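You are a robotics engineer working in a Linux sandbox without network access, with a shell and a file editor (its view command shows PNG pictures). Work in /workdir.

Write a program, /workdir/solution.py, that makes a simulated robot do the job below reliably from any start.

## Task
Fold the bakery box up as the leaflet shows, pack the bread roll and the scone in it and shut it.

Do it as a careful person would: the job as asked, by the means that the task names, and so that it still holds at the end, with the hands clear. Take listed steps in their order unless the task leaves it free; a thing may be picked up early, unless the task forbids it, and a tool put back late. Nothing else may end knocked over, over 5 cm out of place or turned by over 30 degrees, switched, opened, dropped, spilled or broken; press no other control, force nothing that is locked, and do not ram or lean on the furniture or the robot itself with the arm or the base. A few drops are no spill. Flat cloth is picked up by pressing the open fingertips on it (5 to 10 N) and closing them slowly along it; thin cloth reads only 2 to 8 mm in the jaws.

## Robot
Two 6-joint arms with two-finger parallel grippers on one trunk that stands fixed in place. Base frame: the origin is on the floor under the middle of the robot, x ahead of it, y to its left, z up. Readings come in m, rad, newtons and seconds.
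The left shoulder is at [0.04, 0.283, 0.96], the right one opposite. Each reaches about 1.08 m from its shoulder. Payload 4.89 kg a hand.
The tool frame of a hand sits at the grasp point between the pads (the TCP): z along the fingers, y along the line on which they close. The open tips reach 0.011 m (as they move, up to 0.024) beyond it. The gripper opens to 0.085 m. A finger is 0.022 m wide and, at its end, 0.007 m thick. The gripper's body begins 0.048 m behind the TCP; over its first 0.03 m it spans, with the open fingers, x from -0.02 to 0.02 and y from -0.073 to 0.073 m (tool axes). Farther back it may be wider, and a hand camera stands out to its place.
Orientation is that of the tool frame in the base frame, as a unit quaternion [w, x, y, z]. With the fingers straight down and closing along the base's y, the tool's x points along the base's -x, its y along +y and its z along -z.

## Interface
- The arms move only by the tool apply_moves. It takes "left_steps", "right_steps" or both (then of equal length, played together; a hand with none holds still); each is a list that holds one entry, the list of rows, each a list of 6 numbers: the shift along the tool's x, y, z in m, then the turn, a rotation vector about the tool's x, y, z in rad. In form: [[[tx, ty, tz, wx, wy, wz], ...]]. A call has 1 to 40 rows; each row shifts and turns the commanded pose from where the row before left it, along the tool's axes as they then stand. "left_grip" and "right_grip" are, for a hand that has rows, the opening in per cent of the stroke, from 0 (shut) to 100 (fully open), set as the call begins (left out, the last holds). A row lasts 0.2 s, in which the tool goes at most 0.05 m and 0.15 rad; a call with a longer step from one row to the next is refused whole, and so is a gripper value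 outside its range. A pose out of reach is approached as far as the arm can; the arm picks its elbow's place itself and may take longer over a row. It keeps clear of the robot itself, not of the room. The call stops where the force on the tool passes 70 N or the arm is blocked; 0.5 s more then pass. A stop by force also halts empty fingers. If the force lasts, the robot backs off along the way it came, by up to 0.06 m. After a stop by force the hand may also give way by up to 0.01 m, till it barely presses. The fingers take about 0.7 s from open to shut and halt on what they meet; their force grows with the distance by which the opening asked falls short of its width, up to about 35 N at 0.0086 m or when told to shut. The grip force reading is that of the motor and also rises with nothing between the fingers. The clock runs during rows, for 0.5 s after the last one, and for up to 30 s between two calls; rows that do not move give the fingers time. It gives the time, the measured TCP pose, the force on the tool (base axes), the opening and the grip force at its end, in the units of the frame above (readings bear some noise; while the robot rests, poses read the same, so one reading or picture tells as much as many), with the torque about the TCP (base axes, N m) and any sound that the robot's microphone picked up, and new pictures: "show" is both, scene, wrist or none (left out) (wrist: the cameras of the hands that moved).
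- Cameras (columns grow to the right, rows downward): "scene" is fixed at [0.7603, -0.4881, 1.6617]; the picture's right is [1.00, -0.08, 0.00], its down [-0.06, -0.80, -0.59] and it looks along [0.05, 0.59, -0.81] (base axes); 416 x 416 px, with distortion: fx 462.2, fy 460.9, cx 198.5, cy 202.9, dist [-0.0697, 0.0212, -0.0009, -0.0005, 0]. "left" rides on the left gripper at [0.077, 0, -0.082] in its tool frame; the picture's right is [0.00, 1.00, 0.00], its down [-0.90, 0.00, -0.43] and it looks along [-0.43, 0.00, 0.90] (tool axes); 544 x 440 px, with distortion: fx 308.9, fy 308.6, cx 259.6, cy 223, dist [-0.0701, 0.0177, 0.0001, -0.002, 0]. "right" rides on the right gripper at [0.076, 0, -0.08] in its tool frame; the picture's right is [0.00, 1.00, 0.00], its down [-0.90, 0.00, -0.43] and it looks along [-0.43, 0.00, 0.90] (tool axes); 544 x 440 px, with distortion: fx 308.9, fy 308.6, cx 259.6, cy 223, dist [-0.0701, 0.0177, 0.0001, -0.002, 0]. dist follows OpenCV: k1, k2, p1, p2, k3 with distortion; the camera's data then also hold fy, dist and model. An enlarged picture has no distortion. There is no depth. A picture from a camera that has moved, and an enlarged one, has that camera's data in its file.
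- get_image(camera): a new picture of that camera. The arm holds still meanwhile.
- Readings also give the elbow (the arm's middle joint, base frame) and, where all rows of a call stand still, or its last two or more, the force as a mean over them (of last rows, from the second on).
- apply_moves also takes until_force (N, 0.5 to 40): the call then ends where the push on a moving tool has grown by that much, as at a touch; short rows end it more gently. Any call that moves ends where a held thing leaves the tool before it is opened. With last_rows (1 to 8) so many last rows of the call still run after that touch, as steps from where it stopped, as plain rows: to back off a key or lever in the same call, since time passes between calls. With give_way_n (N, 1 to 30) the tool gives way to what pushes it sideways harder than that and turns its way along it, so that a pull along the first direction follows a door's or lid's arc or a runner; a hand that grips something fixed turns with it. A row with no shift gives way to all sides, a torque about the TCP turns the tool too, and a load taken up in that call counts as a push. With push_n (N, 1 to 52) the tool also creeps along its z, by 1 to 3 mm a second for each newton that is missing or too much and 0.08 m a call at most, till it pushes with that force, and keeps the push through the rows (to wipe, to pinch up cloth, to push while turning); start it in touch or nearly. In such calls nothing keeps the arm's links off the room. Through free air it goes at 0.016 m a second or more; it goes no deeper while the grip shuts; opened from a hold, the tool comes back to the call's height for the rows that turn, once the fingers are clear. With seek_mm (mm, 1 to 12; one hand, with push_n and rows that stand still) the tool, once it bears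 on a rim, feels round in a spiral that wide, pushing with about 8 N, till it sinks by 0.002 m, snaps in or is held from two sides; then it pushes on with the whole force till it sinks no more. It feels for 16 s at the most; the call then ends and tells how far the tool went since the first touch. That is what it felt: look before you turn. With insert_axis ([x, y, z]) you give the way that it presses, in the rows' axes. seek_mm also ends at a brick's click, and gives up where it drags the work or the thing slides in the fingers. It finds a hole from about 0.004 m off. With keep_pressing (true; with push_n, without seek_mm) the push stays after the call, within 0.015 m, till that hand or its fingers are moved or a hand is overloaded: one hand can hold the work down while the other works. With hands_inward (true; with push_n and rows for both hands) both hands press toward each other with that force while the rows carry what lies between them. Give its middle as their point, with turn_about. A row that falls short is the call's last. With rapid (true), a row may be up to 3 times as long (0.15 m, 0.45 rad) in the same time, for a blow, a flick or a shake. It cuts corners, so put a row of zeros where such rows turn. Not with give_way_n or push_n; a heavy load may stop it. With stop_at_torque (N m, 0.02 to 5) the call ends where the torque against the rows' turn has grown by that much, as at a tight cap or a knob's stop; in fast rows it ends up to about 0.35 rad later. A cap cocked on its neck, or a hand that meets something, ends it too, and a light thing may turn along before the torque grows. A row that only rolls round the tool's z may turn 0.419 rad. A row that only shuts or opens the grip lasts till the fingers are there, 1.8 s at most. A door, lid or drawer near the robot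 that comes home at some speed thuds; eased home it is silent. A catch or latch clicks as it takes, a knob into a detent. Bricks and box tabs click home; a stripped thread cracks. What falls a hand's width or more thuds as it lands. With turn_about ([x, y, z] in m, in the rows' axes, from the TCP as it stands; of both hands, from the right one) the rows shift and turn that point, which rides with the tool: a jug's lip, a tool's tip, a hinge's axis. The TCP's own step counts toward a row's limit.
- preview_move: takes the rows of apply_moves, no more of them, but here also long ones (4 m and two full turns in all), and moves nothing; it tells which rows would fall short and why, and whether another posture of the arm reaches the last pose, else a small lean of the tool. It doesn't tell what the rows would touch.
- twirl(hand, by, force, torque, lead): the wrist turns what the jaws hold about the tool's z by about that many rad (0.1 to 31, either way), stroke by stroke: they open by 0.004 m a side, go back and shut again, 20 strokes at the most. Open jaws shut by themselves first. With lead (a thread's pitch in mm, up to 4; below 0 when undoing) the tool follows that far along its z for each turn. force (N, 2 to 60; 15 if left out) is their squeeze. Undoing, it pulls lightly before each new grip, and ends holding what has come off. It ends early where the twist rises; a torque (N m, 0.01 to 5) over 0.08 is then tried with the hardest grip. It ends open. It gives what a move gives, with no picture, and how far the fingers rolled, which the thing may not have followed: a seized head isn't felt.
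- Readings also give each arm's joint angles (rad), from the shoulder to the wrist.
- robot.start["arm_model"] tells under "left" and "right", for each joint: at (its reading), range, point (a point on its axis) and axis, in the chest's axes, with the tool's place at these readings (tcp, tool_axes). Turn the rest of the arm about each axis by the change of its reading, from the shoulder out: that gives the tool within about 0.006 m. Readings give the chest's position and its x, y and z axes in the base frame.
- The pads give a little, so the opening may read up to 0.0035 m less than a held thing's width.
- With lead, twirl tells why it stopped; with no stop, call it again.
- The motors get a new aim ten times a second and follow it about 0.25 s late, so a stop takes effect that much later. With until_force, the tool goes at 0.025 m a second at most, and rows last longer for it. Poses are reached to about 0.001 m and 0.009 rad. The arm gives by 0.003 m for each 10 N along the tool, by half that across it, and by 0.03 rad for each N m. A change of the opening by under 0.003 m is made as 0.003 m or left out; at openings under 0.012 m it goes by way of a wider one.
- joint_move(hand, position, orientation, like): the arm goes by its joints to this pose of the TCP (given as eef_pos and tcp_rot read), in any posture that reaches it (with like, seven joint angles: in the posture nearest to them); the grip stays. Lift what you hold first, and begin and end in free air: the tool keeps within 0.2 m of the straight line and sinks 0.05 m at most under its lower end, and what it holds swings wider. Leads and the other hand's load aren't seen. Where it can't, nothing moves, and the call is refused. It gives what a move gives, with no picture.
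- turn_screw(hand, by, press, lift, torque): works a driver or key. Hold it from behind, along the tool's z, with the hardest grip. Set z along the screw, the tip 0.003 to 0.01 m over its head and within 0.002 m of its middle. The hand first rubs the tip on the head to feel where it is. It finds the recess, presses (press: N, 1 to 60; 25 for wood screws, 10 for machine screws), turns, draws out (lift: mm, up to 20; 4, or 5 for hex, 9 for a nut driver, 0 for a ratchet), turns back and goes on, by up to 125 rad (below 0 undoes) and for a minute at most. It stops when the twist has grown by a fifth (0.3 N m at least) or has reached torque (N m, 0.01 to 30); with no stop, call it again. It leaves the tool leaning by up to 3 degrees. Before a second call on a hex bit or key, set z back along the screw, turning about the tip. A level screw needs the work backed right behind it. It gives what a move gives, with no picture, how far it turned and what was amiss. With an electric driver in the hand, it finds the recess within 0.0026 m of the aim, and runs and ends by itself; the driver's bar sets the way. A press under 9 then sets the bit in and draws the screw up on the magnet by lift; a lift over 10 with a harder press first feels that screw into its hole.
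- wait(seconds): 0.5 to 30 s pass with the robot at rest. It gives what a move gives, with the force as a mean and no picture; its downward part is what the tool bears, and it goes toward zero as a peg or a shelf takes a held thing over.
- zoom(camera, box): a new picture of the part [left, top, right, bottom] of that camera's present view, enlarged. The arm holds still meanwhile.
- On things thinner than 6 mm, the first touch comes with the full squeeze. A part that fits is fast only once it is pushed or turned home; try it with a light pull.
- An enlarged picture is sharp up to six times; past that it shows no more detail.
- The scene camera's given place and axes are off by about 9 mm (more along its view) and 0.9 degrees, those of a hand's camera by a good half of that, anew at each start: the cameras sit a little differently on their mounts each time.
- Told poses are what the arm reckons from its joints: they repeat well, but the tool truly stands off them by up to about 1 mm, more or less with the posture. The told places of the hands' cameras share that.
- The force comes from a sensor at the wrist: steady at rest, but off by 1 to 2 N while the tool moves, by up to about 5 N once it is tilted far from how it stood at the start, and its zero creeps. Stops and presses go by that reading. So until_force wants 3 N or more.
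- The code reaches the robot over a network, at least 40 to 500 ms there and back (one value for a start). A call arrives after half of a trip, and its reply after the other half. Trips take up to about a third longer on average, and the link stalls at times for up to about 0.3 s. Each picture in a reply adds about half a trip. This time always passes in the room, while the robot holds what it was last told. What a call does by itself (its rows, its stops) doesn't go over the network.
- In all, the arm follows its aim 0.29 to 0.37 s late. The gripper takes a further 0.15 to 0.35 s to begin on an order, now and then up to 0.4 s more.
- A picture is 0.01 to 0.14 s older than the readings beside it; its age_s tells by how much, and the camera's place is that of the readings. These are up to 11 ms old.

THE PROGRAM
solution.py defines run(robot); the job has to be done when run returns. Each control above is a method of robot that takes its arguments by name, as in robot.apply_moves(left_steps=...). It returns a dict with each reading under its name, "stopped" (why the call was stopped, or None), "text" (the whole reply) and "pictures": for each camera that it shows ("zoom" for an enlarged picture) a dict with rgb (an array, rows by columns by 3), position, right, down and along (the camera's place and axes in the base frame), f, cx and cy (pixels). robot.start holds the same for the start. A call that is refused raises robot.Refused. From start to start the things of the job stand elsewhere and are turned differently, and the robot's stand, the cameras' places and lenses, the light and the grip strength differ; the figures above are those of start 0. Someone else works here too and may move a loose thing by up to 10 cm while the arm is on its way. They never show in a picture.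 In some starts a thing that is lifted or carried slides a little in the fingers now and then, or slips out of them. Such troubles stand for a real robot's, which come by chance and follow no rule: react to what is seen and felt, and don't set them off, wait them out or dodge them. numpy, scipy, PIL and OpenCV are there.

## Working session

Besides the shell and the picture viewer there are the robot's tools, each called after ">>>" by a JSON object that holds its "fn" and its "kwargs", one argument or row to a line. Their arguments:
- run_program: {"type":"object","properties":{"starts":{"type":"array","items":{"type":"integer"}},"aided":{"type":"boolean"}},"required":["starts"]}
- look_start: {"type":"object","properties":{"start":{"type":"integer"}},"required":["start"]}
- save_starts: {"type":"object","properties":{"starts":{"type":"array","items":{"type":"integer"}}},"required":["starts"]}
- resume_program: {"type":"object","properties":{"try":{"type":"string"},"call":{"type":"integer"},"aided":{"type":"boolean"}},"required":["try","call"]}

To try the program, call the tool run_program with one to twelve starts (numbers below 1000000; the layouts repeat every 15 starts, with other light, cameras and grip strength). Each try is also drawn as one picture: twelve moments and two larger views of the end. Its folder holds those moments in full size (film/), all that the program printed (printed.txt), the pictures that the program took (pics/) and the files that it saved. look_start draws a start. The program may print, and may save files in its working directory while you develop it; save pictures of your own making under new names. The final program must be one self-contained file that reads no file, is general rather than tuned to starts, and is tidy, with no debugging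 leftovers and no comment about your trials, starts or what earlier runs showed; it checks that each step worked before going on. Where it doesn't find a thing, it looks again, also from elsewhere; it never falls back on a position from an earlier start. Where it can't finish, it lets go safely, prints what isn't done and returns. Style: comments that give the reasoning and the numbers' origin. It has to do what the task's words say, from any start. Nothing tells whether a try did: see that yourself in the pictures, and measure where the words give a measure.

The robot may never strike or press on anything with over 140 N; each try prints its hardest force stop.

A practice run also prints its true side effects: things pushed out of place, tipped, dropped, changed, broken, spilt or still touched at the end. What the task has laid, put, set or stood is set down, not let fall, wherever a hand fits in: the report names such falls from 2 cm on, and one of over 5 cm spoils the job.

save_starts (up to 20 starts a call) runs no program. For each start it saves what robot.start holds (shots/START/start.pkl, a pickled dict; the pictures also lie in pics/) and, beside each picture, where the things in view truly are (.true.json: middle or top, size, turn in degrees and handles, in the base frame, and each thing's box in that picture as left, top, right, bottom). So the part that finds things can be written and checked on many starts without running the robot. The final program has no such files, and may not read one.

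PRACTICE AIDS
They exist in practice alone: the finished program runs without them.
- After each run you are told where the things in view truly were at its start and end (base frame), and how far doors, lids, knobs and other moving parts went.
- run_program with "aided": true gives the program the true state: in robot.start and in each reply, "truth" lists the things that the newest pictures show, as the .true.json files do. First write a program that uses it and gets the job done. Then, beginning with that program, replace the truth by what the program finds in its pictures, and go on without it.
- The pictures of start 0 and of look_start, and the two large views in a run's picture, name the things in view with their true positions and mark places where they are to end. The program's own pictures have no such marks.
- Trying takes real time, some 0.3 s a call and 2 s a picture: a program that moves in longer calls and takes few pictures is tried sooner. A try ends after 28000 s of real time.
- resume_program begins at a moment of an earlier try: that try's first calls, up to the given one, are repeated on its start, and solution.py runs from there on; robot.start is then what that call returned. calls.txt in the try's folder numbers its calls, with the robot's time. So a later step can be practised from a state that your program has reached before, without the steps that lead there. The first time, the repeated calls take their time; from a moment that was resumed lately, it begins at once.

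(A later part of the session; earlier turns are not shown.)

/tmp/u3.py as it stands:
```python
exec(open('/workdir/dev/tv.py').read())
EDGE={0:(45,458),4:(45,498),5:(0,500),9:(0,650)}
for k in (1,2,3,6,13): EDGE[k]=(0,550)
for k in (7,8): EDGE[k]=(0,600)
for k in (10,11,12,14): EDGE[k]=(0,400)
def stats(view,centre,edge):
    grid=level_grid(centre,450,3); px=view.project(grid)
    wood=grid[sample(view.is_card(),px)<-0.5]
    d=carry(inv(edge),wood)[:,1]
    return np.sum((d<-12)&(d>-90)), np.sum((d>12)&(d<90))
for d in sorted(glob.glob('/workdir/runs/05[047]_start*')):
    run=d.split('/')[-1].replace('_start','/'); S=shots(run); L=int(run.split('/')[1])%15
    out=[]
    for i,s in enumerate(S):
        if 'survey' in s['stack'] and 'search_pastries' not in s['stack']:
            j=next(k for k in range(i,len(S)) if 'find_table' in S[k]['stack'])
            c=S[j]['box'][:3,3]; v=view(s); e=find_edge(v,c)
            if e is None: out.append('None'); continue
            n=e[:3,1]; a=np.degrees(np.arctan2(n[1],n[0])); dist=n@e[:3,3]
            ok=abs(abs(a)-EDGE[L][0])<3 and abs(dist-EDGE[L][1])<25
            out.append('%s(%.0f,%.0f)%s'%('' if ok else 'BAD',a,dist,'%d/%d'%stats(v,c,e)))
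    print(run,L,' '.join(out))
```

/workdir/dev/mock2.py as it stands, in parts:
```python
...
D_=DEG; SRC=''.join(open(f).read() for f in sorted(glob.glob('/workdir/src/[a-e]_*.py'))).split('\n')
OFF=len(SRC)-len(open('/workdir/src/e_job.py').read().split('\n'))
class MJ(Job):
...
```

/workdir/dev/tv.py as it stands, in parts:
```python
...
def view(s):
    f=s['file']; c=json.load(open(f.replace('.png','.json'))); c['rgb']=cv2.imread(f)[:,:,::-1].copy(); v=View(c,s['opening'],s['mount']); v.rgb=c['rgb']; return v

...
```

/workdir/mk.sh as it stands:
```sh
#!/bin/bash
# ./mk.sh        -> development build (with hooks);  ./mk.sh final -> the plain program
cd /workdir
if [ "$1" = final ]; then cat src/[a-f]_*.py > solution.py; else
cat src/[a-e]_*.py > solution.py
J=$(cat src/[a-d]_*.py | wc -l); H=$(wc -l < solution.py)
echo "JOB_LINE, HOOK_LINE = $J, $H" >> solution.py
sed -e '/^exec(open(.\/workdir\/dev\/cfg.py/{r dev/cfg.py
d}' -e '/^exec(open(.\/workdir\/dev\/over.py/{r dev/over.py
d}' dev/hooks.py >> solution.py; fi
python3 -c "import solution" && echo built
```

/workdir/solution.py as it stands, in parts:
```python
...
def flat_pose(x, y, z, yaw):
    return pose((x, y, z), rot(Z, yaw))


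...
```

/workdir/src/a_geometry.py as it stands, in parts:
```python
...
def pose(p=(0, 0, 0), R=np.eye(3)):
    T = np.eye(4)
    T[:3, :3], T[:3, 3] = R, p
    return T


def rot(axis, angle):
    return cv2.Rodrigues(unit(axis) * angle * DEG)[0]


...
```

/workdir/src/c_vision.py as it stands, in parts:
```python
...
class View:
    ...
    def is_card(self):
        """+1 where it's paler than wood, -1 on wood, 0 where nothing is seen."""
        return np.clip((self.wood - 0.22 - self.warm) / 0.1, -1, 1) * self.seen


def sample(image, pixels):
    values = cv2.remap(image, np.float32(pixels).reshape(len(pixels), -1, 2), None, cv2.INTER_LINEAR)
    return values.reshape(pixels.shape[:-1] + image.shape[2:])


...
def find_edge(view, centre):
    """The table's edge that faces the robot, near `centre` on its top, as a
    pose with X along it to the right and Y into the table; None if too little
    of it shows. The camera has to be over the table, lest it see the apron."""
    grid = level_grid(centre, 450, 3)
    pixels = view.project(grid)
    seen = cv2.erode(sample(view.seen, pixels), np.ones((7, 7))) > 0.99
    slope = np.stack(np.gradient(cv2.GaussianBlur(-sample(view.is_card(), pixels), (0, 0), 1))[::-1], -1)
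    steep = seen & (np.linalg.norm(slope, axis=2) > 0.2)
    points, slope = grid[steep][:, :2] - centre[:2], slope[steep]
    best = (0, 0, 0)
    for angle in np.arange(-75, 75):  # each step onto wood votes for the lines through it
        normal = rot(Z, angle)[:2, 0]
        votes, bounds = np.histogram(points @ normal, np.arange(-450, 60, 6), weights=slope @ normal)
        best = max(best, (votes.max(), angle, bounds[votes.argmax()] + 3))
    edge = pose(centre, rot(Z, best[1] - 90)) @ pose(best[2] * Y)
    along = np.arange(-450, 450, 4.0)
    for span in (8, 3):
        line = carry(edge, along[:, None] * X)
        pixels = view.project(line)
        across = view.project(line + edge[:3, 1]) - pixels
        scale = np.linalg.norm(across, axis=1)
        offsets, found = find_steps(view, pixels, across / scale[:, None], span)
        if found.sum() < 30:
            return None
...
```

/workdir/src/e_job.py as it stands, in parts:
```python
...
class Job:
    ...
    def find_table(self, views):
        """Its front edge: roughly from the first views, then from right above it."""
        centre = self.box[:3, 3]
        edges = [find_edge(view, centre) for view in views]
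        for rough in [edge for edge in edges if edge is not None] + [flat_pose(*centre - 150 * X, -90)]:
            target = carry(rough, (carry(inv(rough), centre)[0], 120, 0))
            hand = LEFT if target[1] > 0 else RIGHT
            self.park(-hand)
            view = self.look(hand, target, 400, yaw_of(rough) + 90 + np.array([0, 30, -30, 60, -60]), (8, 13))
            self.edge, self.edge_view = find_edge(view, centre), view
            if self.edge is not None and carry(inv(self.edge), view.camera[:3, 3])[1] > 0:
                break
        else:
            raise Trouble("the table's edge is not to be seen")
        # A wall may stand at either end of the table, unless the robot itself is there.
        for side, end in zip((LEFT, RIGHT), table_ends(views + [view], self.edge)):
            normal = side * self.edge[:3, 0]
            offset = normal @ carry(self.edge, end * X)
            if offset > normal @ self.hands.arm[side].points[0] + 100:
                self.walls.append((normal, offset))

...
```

```bash
cd /workdir && python3 - <<'E'
import sys; sys.path.insert(0,'tools')
p='src/c_vision.py'; s=open(p).read()
old=s[s.index("    slope = np.stack(np.gradient(cv2.GaussianBlur(-sample(view.is_card(), pixels)"):s.index("        best = max(best, (votes.max(), angle")]
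new='''    card = sample(view.is_card(), pixels)
    slope = np.stack(np.gradient(cv2.GaussianBlur(-card, (0, 0), 1))[::-1], -1)
    steep = seen & (np.linalg.norm(slope, axis=2) > 0.2)
    points, wood, slope = (grid[steep] - centre)[:, :2], (grid[card < -0.5] - centre)[:, :2], slope[steep]
    best, bounds = (0, 0, 0), np.arange(-450, 60, 6)
    for angle in np.arange(-75, 75):  # each step onto wood votes for the lines through it
        normal = rot(Z, angle)[:2, 0]
        votes = np.histogram(points @ normal, bounds, weights=slope @ normal)[0]
        # The blank's far side is such a step too, but it has wood in the 12 to 90 mm before it.
        before = np.convolve(np.histogram(wood @ normal, bounds)[0], np.arange(16) > 2)[:len(votes)]
        votes[before > 300] = 0
'''
s=s.replace(old,new)
s=s.replace('''    edge = pose(centre, rot(Z, best[1] - 90)) @ pose(best[2] * Y)
''','''    if best[0] < 10:  # a full step gives a vote to each cell, so this is an edge of 30 mm
        return None
    edge = pose(centre, rot(Z, best[1] - 90)) @ pose(best[2] * Y)
''')
open(p,'w').write(s)
E
sed -i 's/13): EDGE/): EDGE/; s/5:(0,500),/5:(0,500),13:(0,500),/' /tmp/u3.py
sed -n '/^def find_edge/,/^def table_ends/p' src/c_vision.py
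cat > /tmp/u4.py <<'E'
s=open('/tmp/u3.py').read().replace("exec(open('/workdir/dev/tv.py').read())","exec(open('/workdir/dev/tv.py').read())\nsrc=open('/workdir/src/c_vision.py').read(); src=src[src.index('def find_edge'):src.index('def table_ends')].replace('    if best[0] < 10','    B[0]=best[0]\\n    if best[0] < 10'); B=[0]; exec(src)")
s=s.replace("out.append('None')","out.append('None[%.0f]'%B[0])").replace("'%d/%d'%stats(v,c,e)","'%d/%d'%stats(v,c,e)+'[%.0f]'%B[0]")
exec(s)
E
python3 /tmp/u4.py
```

```text
def find_edge(view, centre):
    """The table's edge that faces the robot, near `centre` on its top, as a
    pose with X along it to the right and Y into the table; None if too little
    of it shows. The camera has to be over the table, lest it see the apron."""
    grid = level_grid(centre, 450, 3)
    pixels = view.project(grid)
    seen = cv2.erode(sample(view.seen, pixels), np.ones((7, 7))) > 0.99
    card = sample(view.is_card(), pixels)
    slope = np.stack(np.gradient(cv2.GaussianBlur(-card, (0, 0), 1))[::-1], -1)
    steep = seen & (np.linalg.norm(slope, axis=2) > 0.2)
    points, wood, slope = (grid[steep] - centre)[:, :2], (grid[card < -0.5] - centre)[:, :2], slope[steep]
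    best, bounds = (0, 0, 0), np.arange(-450, 60, 6)
    for angle in np.arange(-75, 75):  # each step onto wood votes for the lines through it
        normal = rot(Z, angle)[:2, 0]
        votes = np.histogram(points @ normal, bounds, weights=slope @ normal)[0]
        # The blank's far side is such a step too, but it has wood in the 12 to 90 mm before it.
        before = np.convolve(np.histogram(wood @ normal, bounds)[0], np.arange(16) > 2)[:len(votes)]
        votes[before > 300] = 0
        best = max(best, (votes.max(), angle, bounds[votes.argmax()] + 3))
    if best[0] < 10:  # a full step gives a vote to each cell, so this is an edge of 30 mm
        return None
    edge = pose(centre, rot(Z, best[1] - 90)) @ pose(best[2] * Y)
    along = np.arange(-450, 450, 4.0)
    for span in (8, 3):
        line = carry(edge, along[:, None] * X)
        pixels = view.project(line)
        across = view.project(line + edge[:3, 1]) - pixels
        scale = np.linalg.norm(across, axis=1)
        offsets, found = find_steps(view, pixels, across / scale[:, None], span)
        if found.sum() < 30:
            return None
        offsets = (offsets / scale)[found]
        line_fit = least_squares(lambda p: p[0] + p[1] * along[found] / 300 - offsets, [0, 0], loss='cauchy')
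        edge = edge @ flat_pose(0, line_fit.x[0], 0, line_fit.x[1] / 300 / DEG)
    return edge if np.sum(np.abs(line_fit.fun) < 1.5) >= 30 else None


def table_ends(views, edge):
050/121 1 (0,548)0/3923[250] (0,542)0/4037[252] (-0,549)0/4381[260]
050/123 3 (-0,554)0/4786[205] (0,558)0/5641[240] (0,560)0/5446[213]
050/124 4 (45,491)0/3567[276] BAD(45,411)0/3257[126] (45,495)0/4344[239]
050/125 5 (-0,505)0/3894[178] (0,507)0/4748[241] (0,507)0/4525[230]
050/126 6 (0,547)0/3412[182] (0,554)0/4723[291] (0,554)0/4461[268]
050/128 8 (-0,604)0/3727[153] (-0,594)0/4496[197] (-0,596)0/4191[165]
050/129 9 (0,641)0/3733[207] (-1,648)0/5721[272] (-0,652)0/4697[200]
050/130 10 (0,402)0/3847[108] (0,396)0/3954[91] (0,400)0/4324[232]
050/132 12 (0,407)0/4536[229] (-0,411)0/5372[272] (-0,410)0/5257[239]
050/133 13 (0,499)0/4771[206] (0,497)0/5573[254] (0,497)0/5722[266]
054/135 0 (45,455)0/5079[269] BAD(45,406)0/5795[127] (45,461)0/4742[234]
054/136 1 (-0,548)0/3843[245] (0,552)0/3919[224] (-0,550)0/4338[223]
054/137 2 (-0,545)0/3405[219] (1,558)0/4080[210] (1,560)0/3993[229]
054/138 3 (-0,553)0/4473[230] (0,551)0/5380[212] (0,552)0/5483[227]
054/139 4 (45,498)0/3902[285] BAD(45,424)0/3753[105] (45,499)0/4272[262]
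054/140 5 (0,513)0/3973[201] (-0,500)0/4841[242] (-0,498)0/4477[186]
054/141 6 (0,547)0/3629[188] (-0,555)0/5282[277] (-0,555)0/4480[240]
054/142 7 (-0,599)0/5380[285] (1,593)0/4313[219] (-0,602)0/4897[208]
054/144 9 (-0,644)0/3637[220] (-0,645)0/5731[295] (-0,649)0/4601[185]
054/145 10 None[0] None[5] None[4] (-0,395)0/4337[238]
054/146 11 (-0,407)0/4238[215] (0,411)0/5142[265] (0,410)0/5145[225]
054/149 14 (0,391)0/3725[11] (-0,400)0/3919[215] (0,390)0/4225[207]
057/150 0 (45,443)0/4480[238] BAD(45,394)0/4749[89] (45,443)0/4731[254]
057/151 1 (-0,547)0/4078[242] (-1,557)0/4131[222] (-0,549)0/4386[251]
057/152 2 (0,549)0/3475[226] (0,548)0/4004[237] (0,550)0/3887[208]
057/153 3 (0,552)0/4729[224] (-0,547)0/5710[274] (-0,548)0/5494[251]
057/154 4 (45,493)0/3904[290] BAD(45,424)0/3385[87] (45,493)0/4290[278]
057/155 5 (-0,502)0/3847[175] (0,505)0/4575[235] (0,505)0/4541[233]
057/156 6 (-0,541)0/3406[212] (0,558)0/4662[282] (0,559)0/4494[268]
057/158 8 (0,598)0/3708[174] (-0,604)0/4569[201] (-0,604)0/4263[190]
057/159 9 (-0,644)0/3440[209] (0,644)0/5225[279] (0,652)0/4586[196]
057/161 11 None[2] None[5] (0,402)14/4933[208]
057/162 12 None[2] None[2] None[1] None[3] None[0] None[1] None[3] None[0] (-0,402)0/5076[221]
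057/163 13 (0,502)0/5103[241] (-0,500)0/5880[254] (-0,499)0/5727[236]
```

```bash
cd /workdir && python3 - <<'E'
p='src/e_job.py'; s=open(p).read()
a='''        edges = [find_edge(view, centre) for view in views]
        for rough in [edge for edge in edges if edge is not None] + [flat_pose(*centre - 150 * X, -90)]:
'''
b='''        edges = [find_edge(view, centre) for view in views] + [flat_pose(*centre - x * X, -90) for x in (150, 280)]
        self.walls = []
        for rough in [edge for edge in edges if edge is not None]:
'''
assert s.count(a)==1 or b in s
open(p,'w').write(s.replace(a,b))
E
sed -n '/def find_table/,/def search_pastries/p' src/e_job.py; grep -n "votes\[before" src/c_vision.py; ./mk.sh && timeout 500 python3 dev/mock2.py 12 | tail -5; ./mk.sh final; cat src/f_run.py; grep -n "open(\|truth\|pickle" solution.py
```

```text
    def find_table(self, views):
        """Its front edge: roughly from the first views, then from right above it."""
        centre = self.box[:3, 3]
        edges = [find_edge(view, centre) for view in views] + [flat_pose(*centre - x * X, -90) for x in (150, 280)]
        self.walls = []
        for rough in [edge for edge in edges if edge is not None]:
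            target = carry(rough, (carry(inv(rough), centre)[0], 120, 0))
            hand = LEFT if target[1] > 0 else RIGHT
            self.park(-hand)
            view = self.look(hand, target, 400, yaw_of(rough) + 90 + np.array([0, 30, -30, 60, -60]), (8, 13))
            self.edge, self.edge_view = find_edge(view, centre), view
            if self.edge is not None and carry(inv(self.edge), view.camera[:3, 3])[1] > 0:
                break
        else:
            raise Trouble("the table's edge is not to be seen")
        # A wall may stand at either end of the table, unless the robot itself is there.
        for side, end in zip((LEFT, RIGHT), table_ends(views + [view], self.edge)):
            normal = side * self.edge[:3, 0]
            offset = normal @ carry(self.edge, end * X)
            if offset > normal @ self.hands.arm[side].points[0] + 100:
                self.walls.append((normal, offset))

    def search_pastries(self):
286:        votes[before > 300] = 0
built
== 12  [422.  -3.] -92 1 [475.  -3.] -90 1 t 777 calls 322
    raise_side  Rq3hi -1:@493.416
    lock_side close_side pinch  arms -0:coup-/coup+@494.456.444
built


def run(robot):
    job = Job(robot)
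    left = job.work()
    if left:
        job.retreat()
        print('Not done: ' + '; '.join(left) + '.')
    else:
        print('The box is folded, packed and shut.')
1636:    def reopen(self, hand):
1673:                self.reopen(hand)
```

```bash
cd /workdir && cmp <(cat src/[a-f]_*.py) solution.py && echo final-build && cp solution.py /workdir/final_058.py
```

```text
final-build
```

>>> {"fn": "run_program", "kwargs": {
  "starts": [165,166,168,169,171,172,173,174,175,176,177,179]
}}

```text
start 165: the program ran to its end; ended at 977 s after 410 calls; force stops 0; side effects: none; picture: runs/058_start165/film.png
truly, at the start (base frame, m): bakery box middle [0.77, 0.078, 0.741], turned -53.0 degrees; bread roll middle [1.024, -0.138, 0.768], turned 108.0 degrees; bakery box inside top [0.773, 0.08, 0.742], turned -53.0 degrees; scone middle [0.994, -0.047, 0.768], turned 108.0 degrees; bakery box left inner wall middle [0.67, 0.21, 0.741], turned to -0.0 degrees (shut 90.0, open 0.0); bakery box left wall top middle [0.687, 0.187, 0.741], turned to -0.0 degrees (shut 90.0, open 0.0); bakery box left back ear middle [0.77, 0.204, 0.741], turned to 0.0 degrees (shut 90.0, open 0.0); bakery box left outer wall middle [0.705, 0.164, 0.741], turned to -0.0 degrees (shut 90.0, open 0.0); bakery box left lid wing middle [0.839, 0.246, 0.741], turned to 0.0 degrees (shut 90.0, open 0.0); bakery box left front ear middle [0.648, 0.112, 0.741], turned to -0.0 degrees (shut 90.0, open 0.0); bakery box right front ear middle [0.77, -0.048, 0.741], turned to -0.0 degrees (shut 90.0, open 0.0); bakery box leaflet middle [0.99, 0.43, 0.873], turned -53.0 degrees; bakery box back wall middle [0.832, 0.125, 0.741], turned to -0.0 degrees (shut 90.0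, open 0.0); bakery box lid middle [0.893, 0.171, 0.741], turned to -0.0 degrees (shut 90.0, open 0.0); bakery box right inner wall middle [0.87, -0.054, 0.741], turned to -0.0 degrees (shut 90.0, open 0.0); bakery box front wall middle [0.708, 0.031, 0.741], turned to 0.0 degrees (shut 90.0, open 0.0)
truly, at the end (base frame, m): bakery box left wall top middle [0.618, 0.185, 0.795], turned to 89.9 degrees (shut 90.0, open 0.0); bakery box left outer wall middle [0.617, 0.187, 0.768], turned to 89.5 degrees (shut 90.0, open 0.0); bakery box left inner wall middle [0.62, 0.182, 0.769], turned to 89.3 degrees (shut 90.0, open 0.0); bakery box left lid wing middle [0.621, 0.178, 0.773], turned to 92.1 degrees (shut 90.0, open 0.0); bakery box right front ear middle [0.664, 0.031, 0.767], turned to 89.4 degrees (shut 90.0, open 0.0); bakery box right wall top middle [0.69, 0.045, 0.795], turned to 89.9 degrees (shut 90.0, open 0.0); bakery box right outer wall middle [0.691, 0.043, 0.768], turned to 89.5 degrees (shut 90.0, open 0.0); bakery box right lid wing middle [0.686, 0.051, 0.773], turned to 93.9 degrees (shut 90.0, open 0.0); bakery box right inner wall middle [0.689, 0.047, 0.769], turned to 89.3 degrees (shut 90.0, open 0.0); bakery box front wall middle [0.609, 0.091, 0.768], turned to 89.1 degrees (shut 90.0, open 0.0); bakery box tuck flap middle [0.61, 0.092, 0.768], turned to 88.9 degrees (shut 90.0, open 0.0); bakery box lid middle [0.654, 0.115, 0.793], turned to 90.7 degrees (shut 90.0, open 0.0); bakery box back wall middle [0.699, 0.138, 0.768], turned to 91.3 degrees (shut 90.0, open 0.0)
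truly, parts that move: bakery box left inner wall turns from 90 (shut) to 0 (open) degrees: -0 at the start, -0.1 to 105.2 on the way, 89.3 at the end; bakery box left wall top turns from 90 (shut) to 0 (open) degrees: -0 at the start, -0 to 102 on the way, 89.9 at the end; bakery box left back ear turns from 90 (shut) to 0 (open) degrees: 0 at the start, -21.4 to 148.1 on the way, 89.5 at the end; bakery box left outer wall turns from 90 (shut) to 0 (open) degrees: -0 at the start, -0 to 90.4 on the way, 89.5 at the end; bakery box left lid wing turns from 90 (shut) to 0 (open) degrees: 0 at the start, 0 to 157.5 on the way, 92.1 at the end; bakery box left front ear turns from 90 (shut) to 0 (open) degrees: -0 at the start, -14.1 to 153.2 on the way, 89.4 at the end; bakery box right front ear turns from 90 (shut) to 0 (open) degrees: -0 at the start, -14.1 to 152 on the way, 89.4 at the end; bakery box back wall turns from 90 (shut) to 0 (open) degrees: -0 at the start, -0.5 to 146.8 on the way, 91.3 at the end
The box is folded, packed and shut.

start 166: the program ran to its end; ended at 1993 s after 650 calls; force stops 0; side effects: none; picture: runs/058_start166/film.png
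truly, at the start (base frame, m): bakery box middle [0.695, 0.02, 0.741], turned -72.0 degrees; bread roll middle [0.788, -0.329, 0.768], turned 14.0 degrees; bakery box inside top [0.698, 0.021, 0.742], turned -72.0 degrees; scone middle [0.881, -0.305, 0.768], turned 14.0 degrees; bakery box left wall top middle [0.651, 0.15, 0.741], turned to -0.0 degrees (shut 90.0, open 0.0); bakery box left inner wall middle [0.642, 0.177, 0.741], turned to -0.0 degrees (shut 90.0, open 0.0); bakery box left outer wall middle [0.661, 0.122, 0.741], turned to -0.0 degrees (shut 90.0, open 0.0); bakery box left front ear middle [0.591, 0.091, 0.741], turned to -0.0 degrees (shut 90.0, open 0.0); bakery box left back ear middle [0.735, 0.139, 0.741], turned to 0.0 degrees (shut 90.0, open 0.0); bakery box front wall middle [0.621, -0.005, 0.741], turned to 0.0 degrees (shut 90.0, open 0.0); bakery box back wall middle [0.769, 0.044, 0.741], turned to -0.0 degrees (shut 90.0, open 0.0); bakery box left lid wing middle [0.814, 0.157, 0.741], turned to 0.0 degrees (shut 90.0, open 0.0); bakery box lid middle [0.842, 0.068, 0.741], turned to -0.0 degrees (shut 90.0, open 0.0); bakery box right front ear middle [0.654, -0.1, 0.741], turned to -0.0 degrees (shut 90.0, open 0.0); bakery box right outer wall middle [0.729, -0.083, 0.741], turned to -0.0 degrees (shut 90.0, open 0.0); bakery box right back ear middle [0.799, -0.052, 0.741], turned to 0.0 degrees (shut 90.0, open 0.0)
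truly, at the end (base frame, m): bakery box middle [0.645, 0.004, 0.741], turned -81.0 degrees; bread roll middle [0.65, 0.052, 0.76], turned 16.0 degrees; bakery box inside top [0.649, 0.005, 0.742], turned -81.0 degrees; scone middle [0.643, 0.0, 0.76], turned 32.0 degrees; bakery box lid middle [0.654, 0.006, 0.824], turned to 54.2 degrees (shut 90.0, open 0.0); bakery box tuck flap middle [0.591, -0.004, 0.847], turned to 46.7 degrees (shut 90.0, open 0.0); bakery box left lid wing middle [0.63, 0.075, 0.808], turned to 89.7 degrees (shut 90.0, open 0.0); bakery box right lid wing middle [0.653, -0.066, 0.808], turned to 95.0 degrees (shut 90.0, open 0.0); bakery box left wall top middle [0.633, 0.082, 0.795], turned to 88.5 degrees (shut 90.0, open 0.0); bakery box right wall top middle [0.657, -0.073, 0.795], turned to 91.3 degrees (shut 90.0, open 0.0); bakery box back wall middle [0.695, 0.012, 0.768], turned to 90.7 degrees (shut 90.0, open 0.0); bakery box left inner wall middle [0.633, 0.079, 0.769], turned to 90.7 degrees (shut 90.0, open 0.0); bakery box left outer wall middle [0.632, 0.084, 0.768], turned to 89.5 degrees (shut 90.0, open 0.0); bakery box right inner wall middle [0.657, -0.071, 0.769], turned to 87.9 degrees (shut 90.0, open 0.0); bakery box front wall middle [0.595, -0.004, 0.768], turned to 90.5 degrees (shut 90.0, open 0.0); bakery box right outer wall middle [0.658, -0.076, 0.768], turned to 89.5 degrees (shut 90.0, open 0.0)
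truly, parts that move: bakery box left wall top turns from 90 (shut) to 0 (open) degrees: -0 at the start, -0 to 101.9 on the way, 88.5 at the end; bakery box left inner wall turns from 90 (shut) to 0 (open) degrees: -0 at the start, -0 to 105.3 on the way, 90.7 at the end; bakery box left outer wall turns from 90 (shut) to 0 (open) degrees: -0 at the start, -0 to 90.5 on the way, 89.5 at the end; bakery box left front ear turns from 90 (shut) to 0 (open) degrees: -0 at the start, -17 to 155.7 on the way, 89.4 at the end; bakery box left back ear turns from 90 (shut) to 0 (open) degrees: 0 at the start, -22.6 to 146 on the way, 89.5 at the end; bakery box front wall turns from 90 (shut) to 0 (open) degrees: 0 at the start, 0 to 145.3 on the way, 90.5 at the end; bakery box back wall turns from 90 (shut) to 0 (open) degrees: -0 at the start, -0.4 to 147.1 on the way, 90.7 at the end; bakery box left lid wing turns from 90 (shut) to 0 (open) degrees: 0 at the start, 0 to 152.7 on the way, 89.7 at the end
Trouble at "shut the lid": the left hand has no hold on the box
Not done: shut the lid.

start 168: the program ran to its end; ended at 1040 s after 412 calls; force stops 0; side effects: none; picture: runs/058_start168/film.png
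truly, at the start (base frame, m): bakery box middle [0.724, -0.034, 0.741], turned -98.0 degrees; bread roll middle [0.803, -0.273, 0.768], turned -51.0 degrees; bakery box inside top [0.728, -0.035, 0.742], turned -98.0 degrees; scone middle [0.863, -0.347, 0.768], turned -51.0 degrees; bakery box left front ear middle [0.662, 0.076, 0.741], turned to -0.0 degrees (shut 90.0, open 0.0); bakery box right inner wall middle [0.702, -0.198, 0.741], turned to -0.0 degrees (shut 90.0, open 0.0); cooling board middle [0.833, -0.31, 0.745], turned -141.0 degrees; bakery box left inner wall middle [0.747, 0.13, 0.741], turned to -0.0 degrees (shut 90.0, open 0.0); bakery box left wall top middle [0.743, 0.102, 0.741], turned to -0.0 degrees (shut 90.0, open 0.0); bakery box right wall top middle [0.705, -0.17, 0.741], turned to -0.0 degrees (shut 90.0, open 0.0); bakery box left outer wall middle [0.739, 0.073, 0.741], turned to -0.0 degrees (shut 90.0, open 0.0); bakery box right outer wall middle [0.709, -0.141, 0.741], turned to -0.0 degrees (shut 90.0, open 0.0); bakery box front wall middle [0.647, -0.023, 0.741], turned to 0.0 degrees (shut 90.0, open 0.0); bakery box right front ear middle [0.635, -0.123, 0.741], turned to -0.0 degrees (shut 90.0, open 0.0); bakery box right back ear middle [0.786, -0.144, 0.741], turned to 0.0 degrees (shut 90.0, open 0.0); bakery box left back ear middle [0.814, 0.055, 0.741], turned to 0.0 degrees (shut 90.0, open 0.0)
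truly, at the end (base frame, m): bakery box middle [0.635, 0.002, 0.741], turned -91.0 degrees; bread roll middle [0.645, 0.035, 0.76], turned -67.0 degrees; bakery box inside top [0.639, 0.002, 0.742], turned -91.0 degrees; scone middle [0.637, -0.02, 0.76], turned -29.0 degrees; bakery box right wall top middle [0.633, -0.077, 0.795], turned to 90.2 degrees (shut 90.0, open 0.0); bakery box left wall top middle [0.636, 0.081, 0.795], turned to 89.7 degrees (shut 90.0, open 0.0); bakery box right front ear middle [0.604, -0.076, 0.767], turned to 89.4 degrees (shut 90.0, open 0.0); bakery box left front ear middle [0.607, 0.081, 0.767], turned to 89.4 degrees (shut 90.0, open 0.0); bakery box right outer wall middle [0.633, -0.079, 0.768], turned to 89.5 degrees (shut 90.0, open 0.0); bakery box left outer wall middle [0.636, 0.083, 0.768], turned to 89.5 degrees (shut 90.0, open 0.0); bakery box right inner wall middle [0.633, -0.074, 0.769], turned to 89.0 degrees (shut 90.0, open 0.0); bakery box right lid wing middle [0.633, -0.07, 0.773], turned to 91.5 degrees (shut 90.0, open 0.0); bakery box left inner wall middle [0.636, 0.078, 0.769], turned to 89.6 degrees (shut 90.0, open 0.0); bakery box left lid wing middle [0.635, 0.073, 0.773], turned to 93.2 degrees (shut 90.0, open 0.0); cooling board middle [0.833, -0.31, 0.745], turned -141.0 degrees; bakery box lid middle [0.635, 0.002, 0.793], turned to 91.0 degrees (shut 90.0, open 0.0)
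truly, parts that move: bakery box left front ear turns from 90 (shut) to 0 (open) degrees: -0 at the start, -17.2 to 152.6 on the way, 89.4 at the end; bakery box right inner wall turns from 90 (shut) to 0 (open) degrees: -0 at the start, -0 to 91 on the way, 89 at the end; bakery box left inner wall turns from 90 (shut) to 0 (open) degrees: -0 at the start, -0 to 105.6 on the way, 89.6 at the end; bakery box left wall top turns from 90 (shut) to 0 (open) degrees: -0 at the start, -0 to 96.2 on the way, 89.7 at the end; bakery box right wall top turns from 90 (shut) to 0 (open) degrees: -0 at the start, -0 to 103.9 on the way, 90.2 at the end; bakery box left outer wall turns from 90 (shut) to 0 (open) degrees: -0 at the start, -0 to 90.5 on the way, 89.5 at the end; bakery box right outer wall turns from 90 (shut) to 0 (open) degrees: -0 at the start, -0 to 90.4 on the way, 89.5 at the end; bakery box front wall turns from 90 (shut) to 0 (open) degrees: 0 at the start, -0.4 to 145.3 on the way, 89.1 at the end
The box is folded, packed and shut.

start 169: the program ran to its end; ended at 1069 s after 430 calls; force stops 0; side effects: none; picture: runs/058_start169/film.png
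truly, at the start (base frame, m): bakery box middle [0.765, 0.135, 0.741], turned -48.0 degrees; bread roll middle [1.013, -0.089, 0.768], turned 114.0 degrees; bakery box inside top [0.768, 0.137, 0.742], turned -48.0 degrees; scone middle [0.974, -0.001, 0.77], turned 114.0 degrees; bakery box left inner wall middle [0.653, 0.257, 0.741], turned to 0.0 degrees (shut 90.0, open 0.0); bakery box left wall top middle [0.672, 0.236, 0.741], turned to 0.0 degrees (shut 90.0, open 0.0); bakery box left outer wall middle [0.692, 0.215, 0.741], turned to -0.0 degrees (shut 90.0, open 0.0); bakery box left front ear middle [0.641, 0.158, 0.741], turned to -0.0 degrees (shut 90.0, open 0.0); bakery box left back ear middle [0.754, 0.26, 0.741], turned to 0.0 degrees (shut 90.0, open 0.0); bakery box left lid wing middle [0.818, 0.308, 0.741], turned to -0.0 degrees (shut 90.0, open 0.0); bakery box front wall middle [0.707, 0.082, 0.741], turned to -0.0 degrees (shut 90.0, open 0.0); bakery box right front ear middle [0.776, 0.009, 0.741], turned to -0.0 degrees (shut 90.0, open 0.0); bakery box back wall middle [0.822, 0.187, 0.741], turned to 0.1 degrees (shut 90.0, open 0.0)
truly, at the end (base frame, m): bakery box left wall top middle [0.569, 0.293, 0.795], turned to 92.5 degrees (shut 90.0, open 0.0); bakery box right wall top middle [0.634, 0.15, 0.795], turned to 89.8 degrees (shut 90.0, open 0.0); bakery box right front ear middle [0.607, 0.138, 0.767], turned to 89.4 degrees (shut 90.0, open 0.0); bakery box left outer wall middle [0.568, 0.295, 0.768], turned to 89.5 degrees (shut 90.0, open 0.0); bakery box left lid wing middle [0.571, 0.287, 0.773], turned to 90.4 degrees (shut 90.0, open 0.0); bakery box left inner wall middle [0.57, 0.291, 0.769], turned to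 86.7 degrees (shut 90.0, open 0.0); bakery box right outer wall middle [0.635, 0.148, 0.768], turned to 89.5 degrees (shut 90.0, open 0.0); bakery box right lid wing middle [0.63, 0.156, 0.773], turned to 92.3 degrees (shut 90.0, open 0.0); bakery box right inner wall middle [0.633, 0.152, 0.769], turned to 89.5 degrees (shut 90.0, open 0.0); bakery box front wall middle [0.554, 0.2, 0.768], turned to 89.1 degrees (shut 90.0, open 0.0); bakery box tuck flap middle [0.556, 0.201, 0.767], turned to 88.8 degrees (shut 90.0, open 0.0); bakery box lid middle [0.601, 0.221, 0.793], turned to 90.8 degrees (shut 90.0, open 0.0); bakery box back wall middle [0.647, 0.242, 0.768], turned to 91.3 degrees (shut 90.0, open 0.0)
truly, parts that move: bakery box left inner wall turns from 90 (shut) to 0 (open) degrees: 0 at the start, -0.1 to 106.2 on the way, 86.7 at the end; bakery box left wall top turns from 90 (shut) to 0 (open) degrees: 0 at the start, 0 to 100.5 on the way, 92.5 at the end; bakery box left outer wall turns from 90 (shut) to 0 (open) degrees: -0 at the start, -0 to 90.4 on the way, 89.5 at the end; bakery box left front ear turns from 90 (shut) to 0 (open) degrees: -0 at the start, -18.2 to 154.7 on the way, 89.4 at the end; bakery box left back ear turns from 90 (shut) to 0 (open) degrees: 0 at the start, -20 to 146.8 on the way, 89.5 at the end; bakery box left lid wing turns from 90 (shut) to 0 (open) degrees: -0 at the start, -0 to 153.4 on the way, 90.4 at the end; bakery box front wall turns from 90 (shut) to 0 (open) degrees: -0 at the start, -0.3 to 145.7 on the way, 89.1 at the end; bakery box right front ear turns from 90 (shut) to 0 (open) degrees: -0 at the start, -18.2 to 153.4 on the way, 89.4 at the end
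The box is folded, packed and shut.

start 171: the program ran to its end; ended at 1152 s after 461 calls; force stops 0; side effects: none; picture: runs/058_start171/film.png
truly, at the start (base frame, m): bakery box middle [0.688, -0.063, 0.741], turned -89.0 degrees; bread roll middle [0.7, -0.312, 0.769], turned -24.0 degrees; bakery box inside top [0.692, -0.063, 0.742], turned -89.0 degrees; scone middle [0.788, -0.351, 0.769], turned -24.0 degrees; bakery box left front ear middle [0.609, 0.035, 0.741], turned to -0.0 degrees (shut 90.0, open 0.0); cooling board middle [0.744, -0.331, 0.746], turned -114.0 degrees; bakery box left inner wall middle [0.684, 0.102, 0.741], turned to 0.0 degrees (shut 90.0, open 0.0); bakery box left wall top middle [0.685, 0.074, 0.741], turned to 0.0 degrees (shut 90.0, open 0.0); bakery box left outer wall middle [0.686, 0.045, 0.741], turned to -0.0 degrees (shut 90.0, open 0.0); bakery box right inner wall middle [0.692, -0.229, 0.741], turned to -0.1 degrees (shut 90.0, open 0.0); bakery box front wall middle [0.611, -0.065, 0.741], turned to 0.0 degrees (shut 90.0, open 0.0); bakery box right wall top middle [0.692, -0.201, 0.741], turned to -0.1 degrees (shut 90.0, open 0.0); bakery box left back ear middle [0.762, 0.039, 0.741], turned to 0.0 degrees (shut 90.0, open 0.0); bakery box right outer wall middle [0.691, -0.171, 0.741], turned to 0.1 degrees (shut 90.0, open 0.0); bakery box right front ear middle [0.614, -0.166, 0.741], turned to -0.0 degrees (shut 90.0, open 0.0); bakery box right back ear middle [0.767, -0.162, 0.741], turned to -0.0 degrees (shut 90.0, open 0.0)
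truly, at the end (base frame, m): bakery box middle [0.635, -0.002, 0.741], turned -91.0 degrees; bread roll middle [0.653, 0.028, 0.76], turned -34.0 degrees; bakery box inside top [0.639, -0.002, 0.742], turned -91.0 degrees; scone middle [0.646, -0.028, 0.76], turned -8.0 degrees; cooling board middle [0.744, -0.331, 0.745], turned -114.0 degrees; bakery box right wall top middle [0.633, -0.081, 0.795], turned to 91.1 degrees (shut 90.0, open 0.0); bakery box left wall top middle [0.637, 0.076, 0.795], turned to 91.1 degrees (shut 90.0, open 0.0); bakery box left front ear middle [0.607, 0.077, 0.767], turned to 89.4 degrees (shut 90.0, open 0.0); bakery box right front ear middle [0.604, -0.08, 0.767], turned to 89.4 degrees (shut 90.0, open 0.0); bakery box right outer wall middle [0.633, -0.083, 0.768], turned to 89.5 degrees (shut 90.0, open 0.0); bakery box left outer wall middle [0.637, 0.079, 0.768], turned to 89.5 degrees (shut 90.0, open 0.0); bakery box right inner wall middle [0.633, -0.078, 0.769], turned to 88.1 degrees (shut 90.0, open 0.0); bakery box right lid wing middle [0.632, -0.074, 0.773], turned to 91.5 degrees (shut 90.0, open 0.0); bakery box left inner wall middle [0.637, 0.074, 0.769], turned to 88.1 degrees (shut 90.0, open 0.0); bakery box left lid wing middle [0.636, 0.069, 0.773], turned to 94.2 degrees (shut 90.0, open 0.0); bakery box lid middle [0.635, -0.002, 0.793], turned to 91.0 degrees (shut 90.0, open 0.0)
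truly, parts that move: bakery box left front ear turns from 90 (shut) to 0 (open) degrees: -0 at the start, -17.8 to 153.2 on the way, 89.4 at the end; bakery box left inner wall turns from 90 (shut) to 0 (open) degrees: 0 at the start, -0.1 to 105.9 on the way, 88.1 at the end; bakery box left wall top turns from 90 (shut) to 0 (open) degrees: 0 at the start, 0 to 101.5 on the way, 91.1 at the end; bakery box left outer wall turns from 90 (shut) to 0 (open) degrees: -0 at the start, -0.1 to 90.4 on the way, 89.5 at the end; bakery box right inner wall turns from 90 (shut) to 0 (open) degrees: -0.1 at the start, -0.1 to 91.3 on the way, 88.1 at the end; bakery box front wall turns from 90 (shut) to 0 (open) degrees: 0 at the start, 0 to 145.5 on the way, 89.3 at the end; bakery box right wall top turns from 90 (shut) to 0 (open) degrees: -0.1 at the start, -0.1 to 103.8 on the way, 91.1 at the end; bakery box left back ear turns from 90 (shut) to 0 (open) degrees: 0 at the start, -19.5 to 150.2 on the way, 89.5 at the end
The box is folded, packed and shut.

start 172: the program ran to its end; ended at 982 s after 406 calls; force stops 0; side effects: none; picture: runs/058_start172/film.png
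truly, at the start (base frame, m): bakery box middle [0.755, 0.079, 0.741], turned -86.0 degrees; bread roll middle [0.792, -0.356, 0.768], turned 179.0 degrees; bakery box inside top [0.759, 0.079, 0.742], turned -86.0 degrees; scone middle [0.696, -0.355, 0.768], turned 179.0 degrees; bakery box left front ear middle [0.671, 0.173, 0.741], turned to -0.0 degrees (shut 90.0, open 0.0); bakery box front wall middle [0.677, 0.073, 0.741], turned to 0.0 degrees (shut 90.0, open 0.0); cooling board middle [0.744, -0.356, 0.745], turned 89.0 degrees; bakery box left outer wall middle [0.746, 0.187, 0.741], turned to -0.0 degrees (shut 90.0, open 0.0); bakery box left wall top middle [0.744, 0.216, 0.741], turned to -0.0 degrees (shut 90.0, open 0.0); bakery box left inner wall middle [0.742, 0.244, 0.741], turned to -0.0 degrees (shut 90.0, open 0.0); bakery box right front ear middle [0.686, -0.027, 0.741], turned to -0.0 degrees (shut 90.0, open 0.0); bakery box right inner wall middle [0.767, -0.086, 0.741], turned to -0.0 degrees (shut 90.0, open 0.0); bakery box left back ear middle [0.823, 0.185, 0.741], turned to 0.0 degrees (shut 90.0, open 0.0); bakery box right outer wall middle [0.763, -0.029, 0.741], turned to -0.0 degrees (shut 90.0, open 0.0); bakery box right wall top middle [0.765, -0.058, 0.741], turned to -0.0 degrees (shut 90.0, open 0.0); bakery box back wall middle [0.833, 0.085, 0.741], turned to -0.0 degrees (shut 90.0, open 0.0)
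truly, at the end (base frame, m): bakery box middle [0.68, 0.022, 0.741], turned -89.0 degrees; cooling board middle [0.744, -0.356, 0.745], turned 89.0 degrees; bakery box left wall top middle [0.679, 0.1, 0.795], turned to 88.2 degrees (shut 90.0, open 0.0); bakery box right wall top middle [0.681, -0.057, 0.795], turned to 91.6 degrees (shut 90.0, open 0.0); bakery box left outer wall middle [0.679, 0.103, 0.768], turned to 89.5 degrees (shut 90.0, open 0.0); bakery box right outer wall middle [0.681, -0.059, 0.768], turned to 89.5 degrees (shut 90.0, open 0.0); bakery box left lid wing middle [0.678, 0.094, 0.773], turned to 91.5 degrees (shut 90.0, open 0.0); bakery box right inner wall middle [0.681, -0.054, 0.769], turned to 87.6 degrees (shut 90.0, open 0.0); bakery box right lid wing middle [0.681, -0.05, 0.773], turned to 92.9 degrees (shut 90.0, open 0.0); bakery box front wall middle [0.629, 0.021, 0.768], turned to 89.1 degrees (shut 90.0, open 0.0); bakery box tuck flap middle [0.631, 0.021, 0.767], turned to 88.8 degrees (shut 90.0, open 0.0); bakery box lid middle [0.68, 0.022, 0.793], turned to 90.8 degrees (shut 90.0, open 0.0); bakery box back wall middle [0.731, 0.022, 0.768], turned to 91.4 degrees (shut 90.0, open 0.0)
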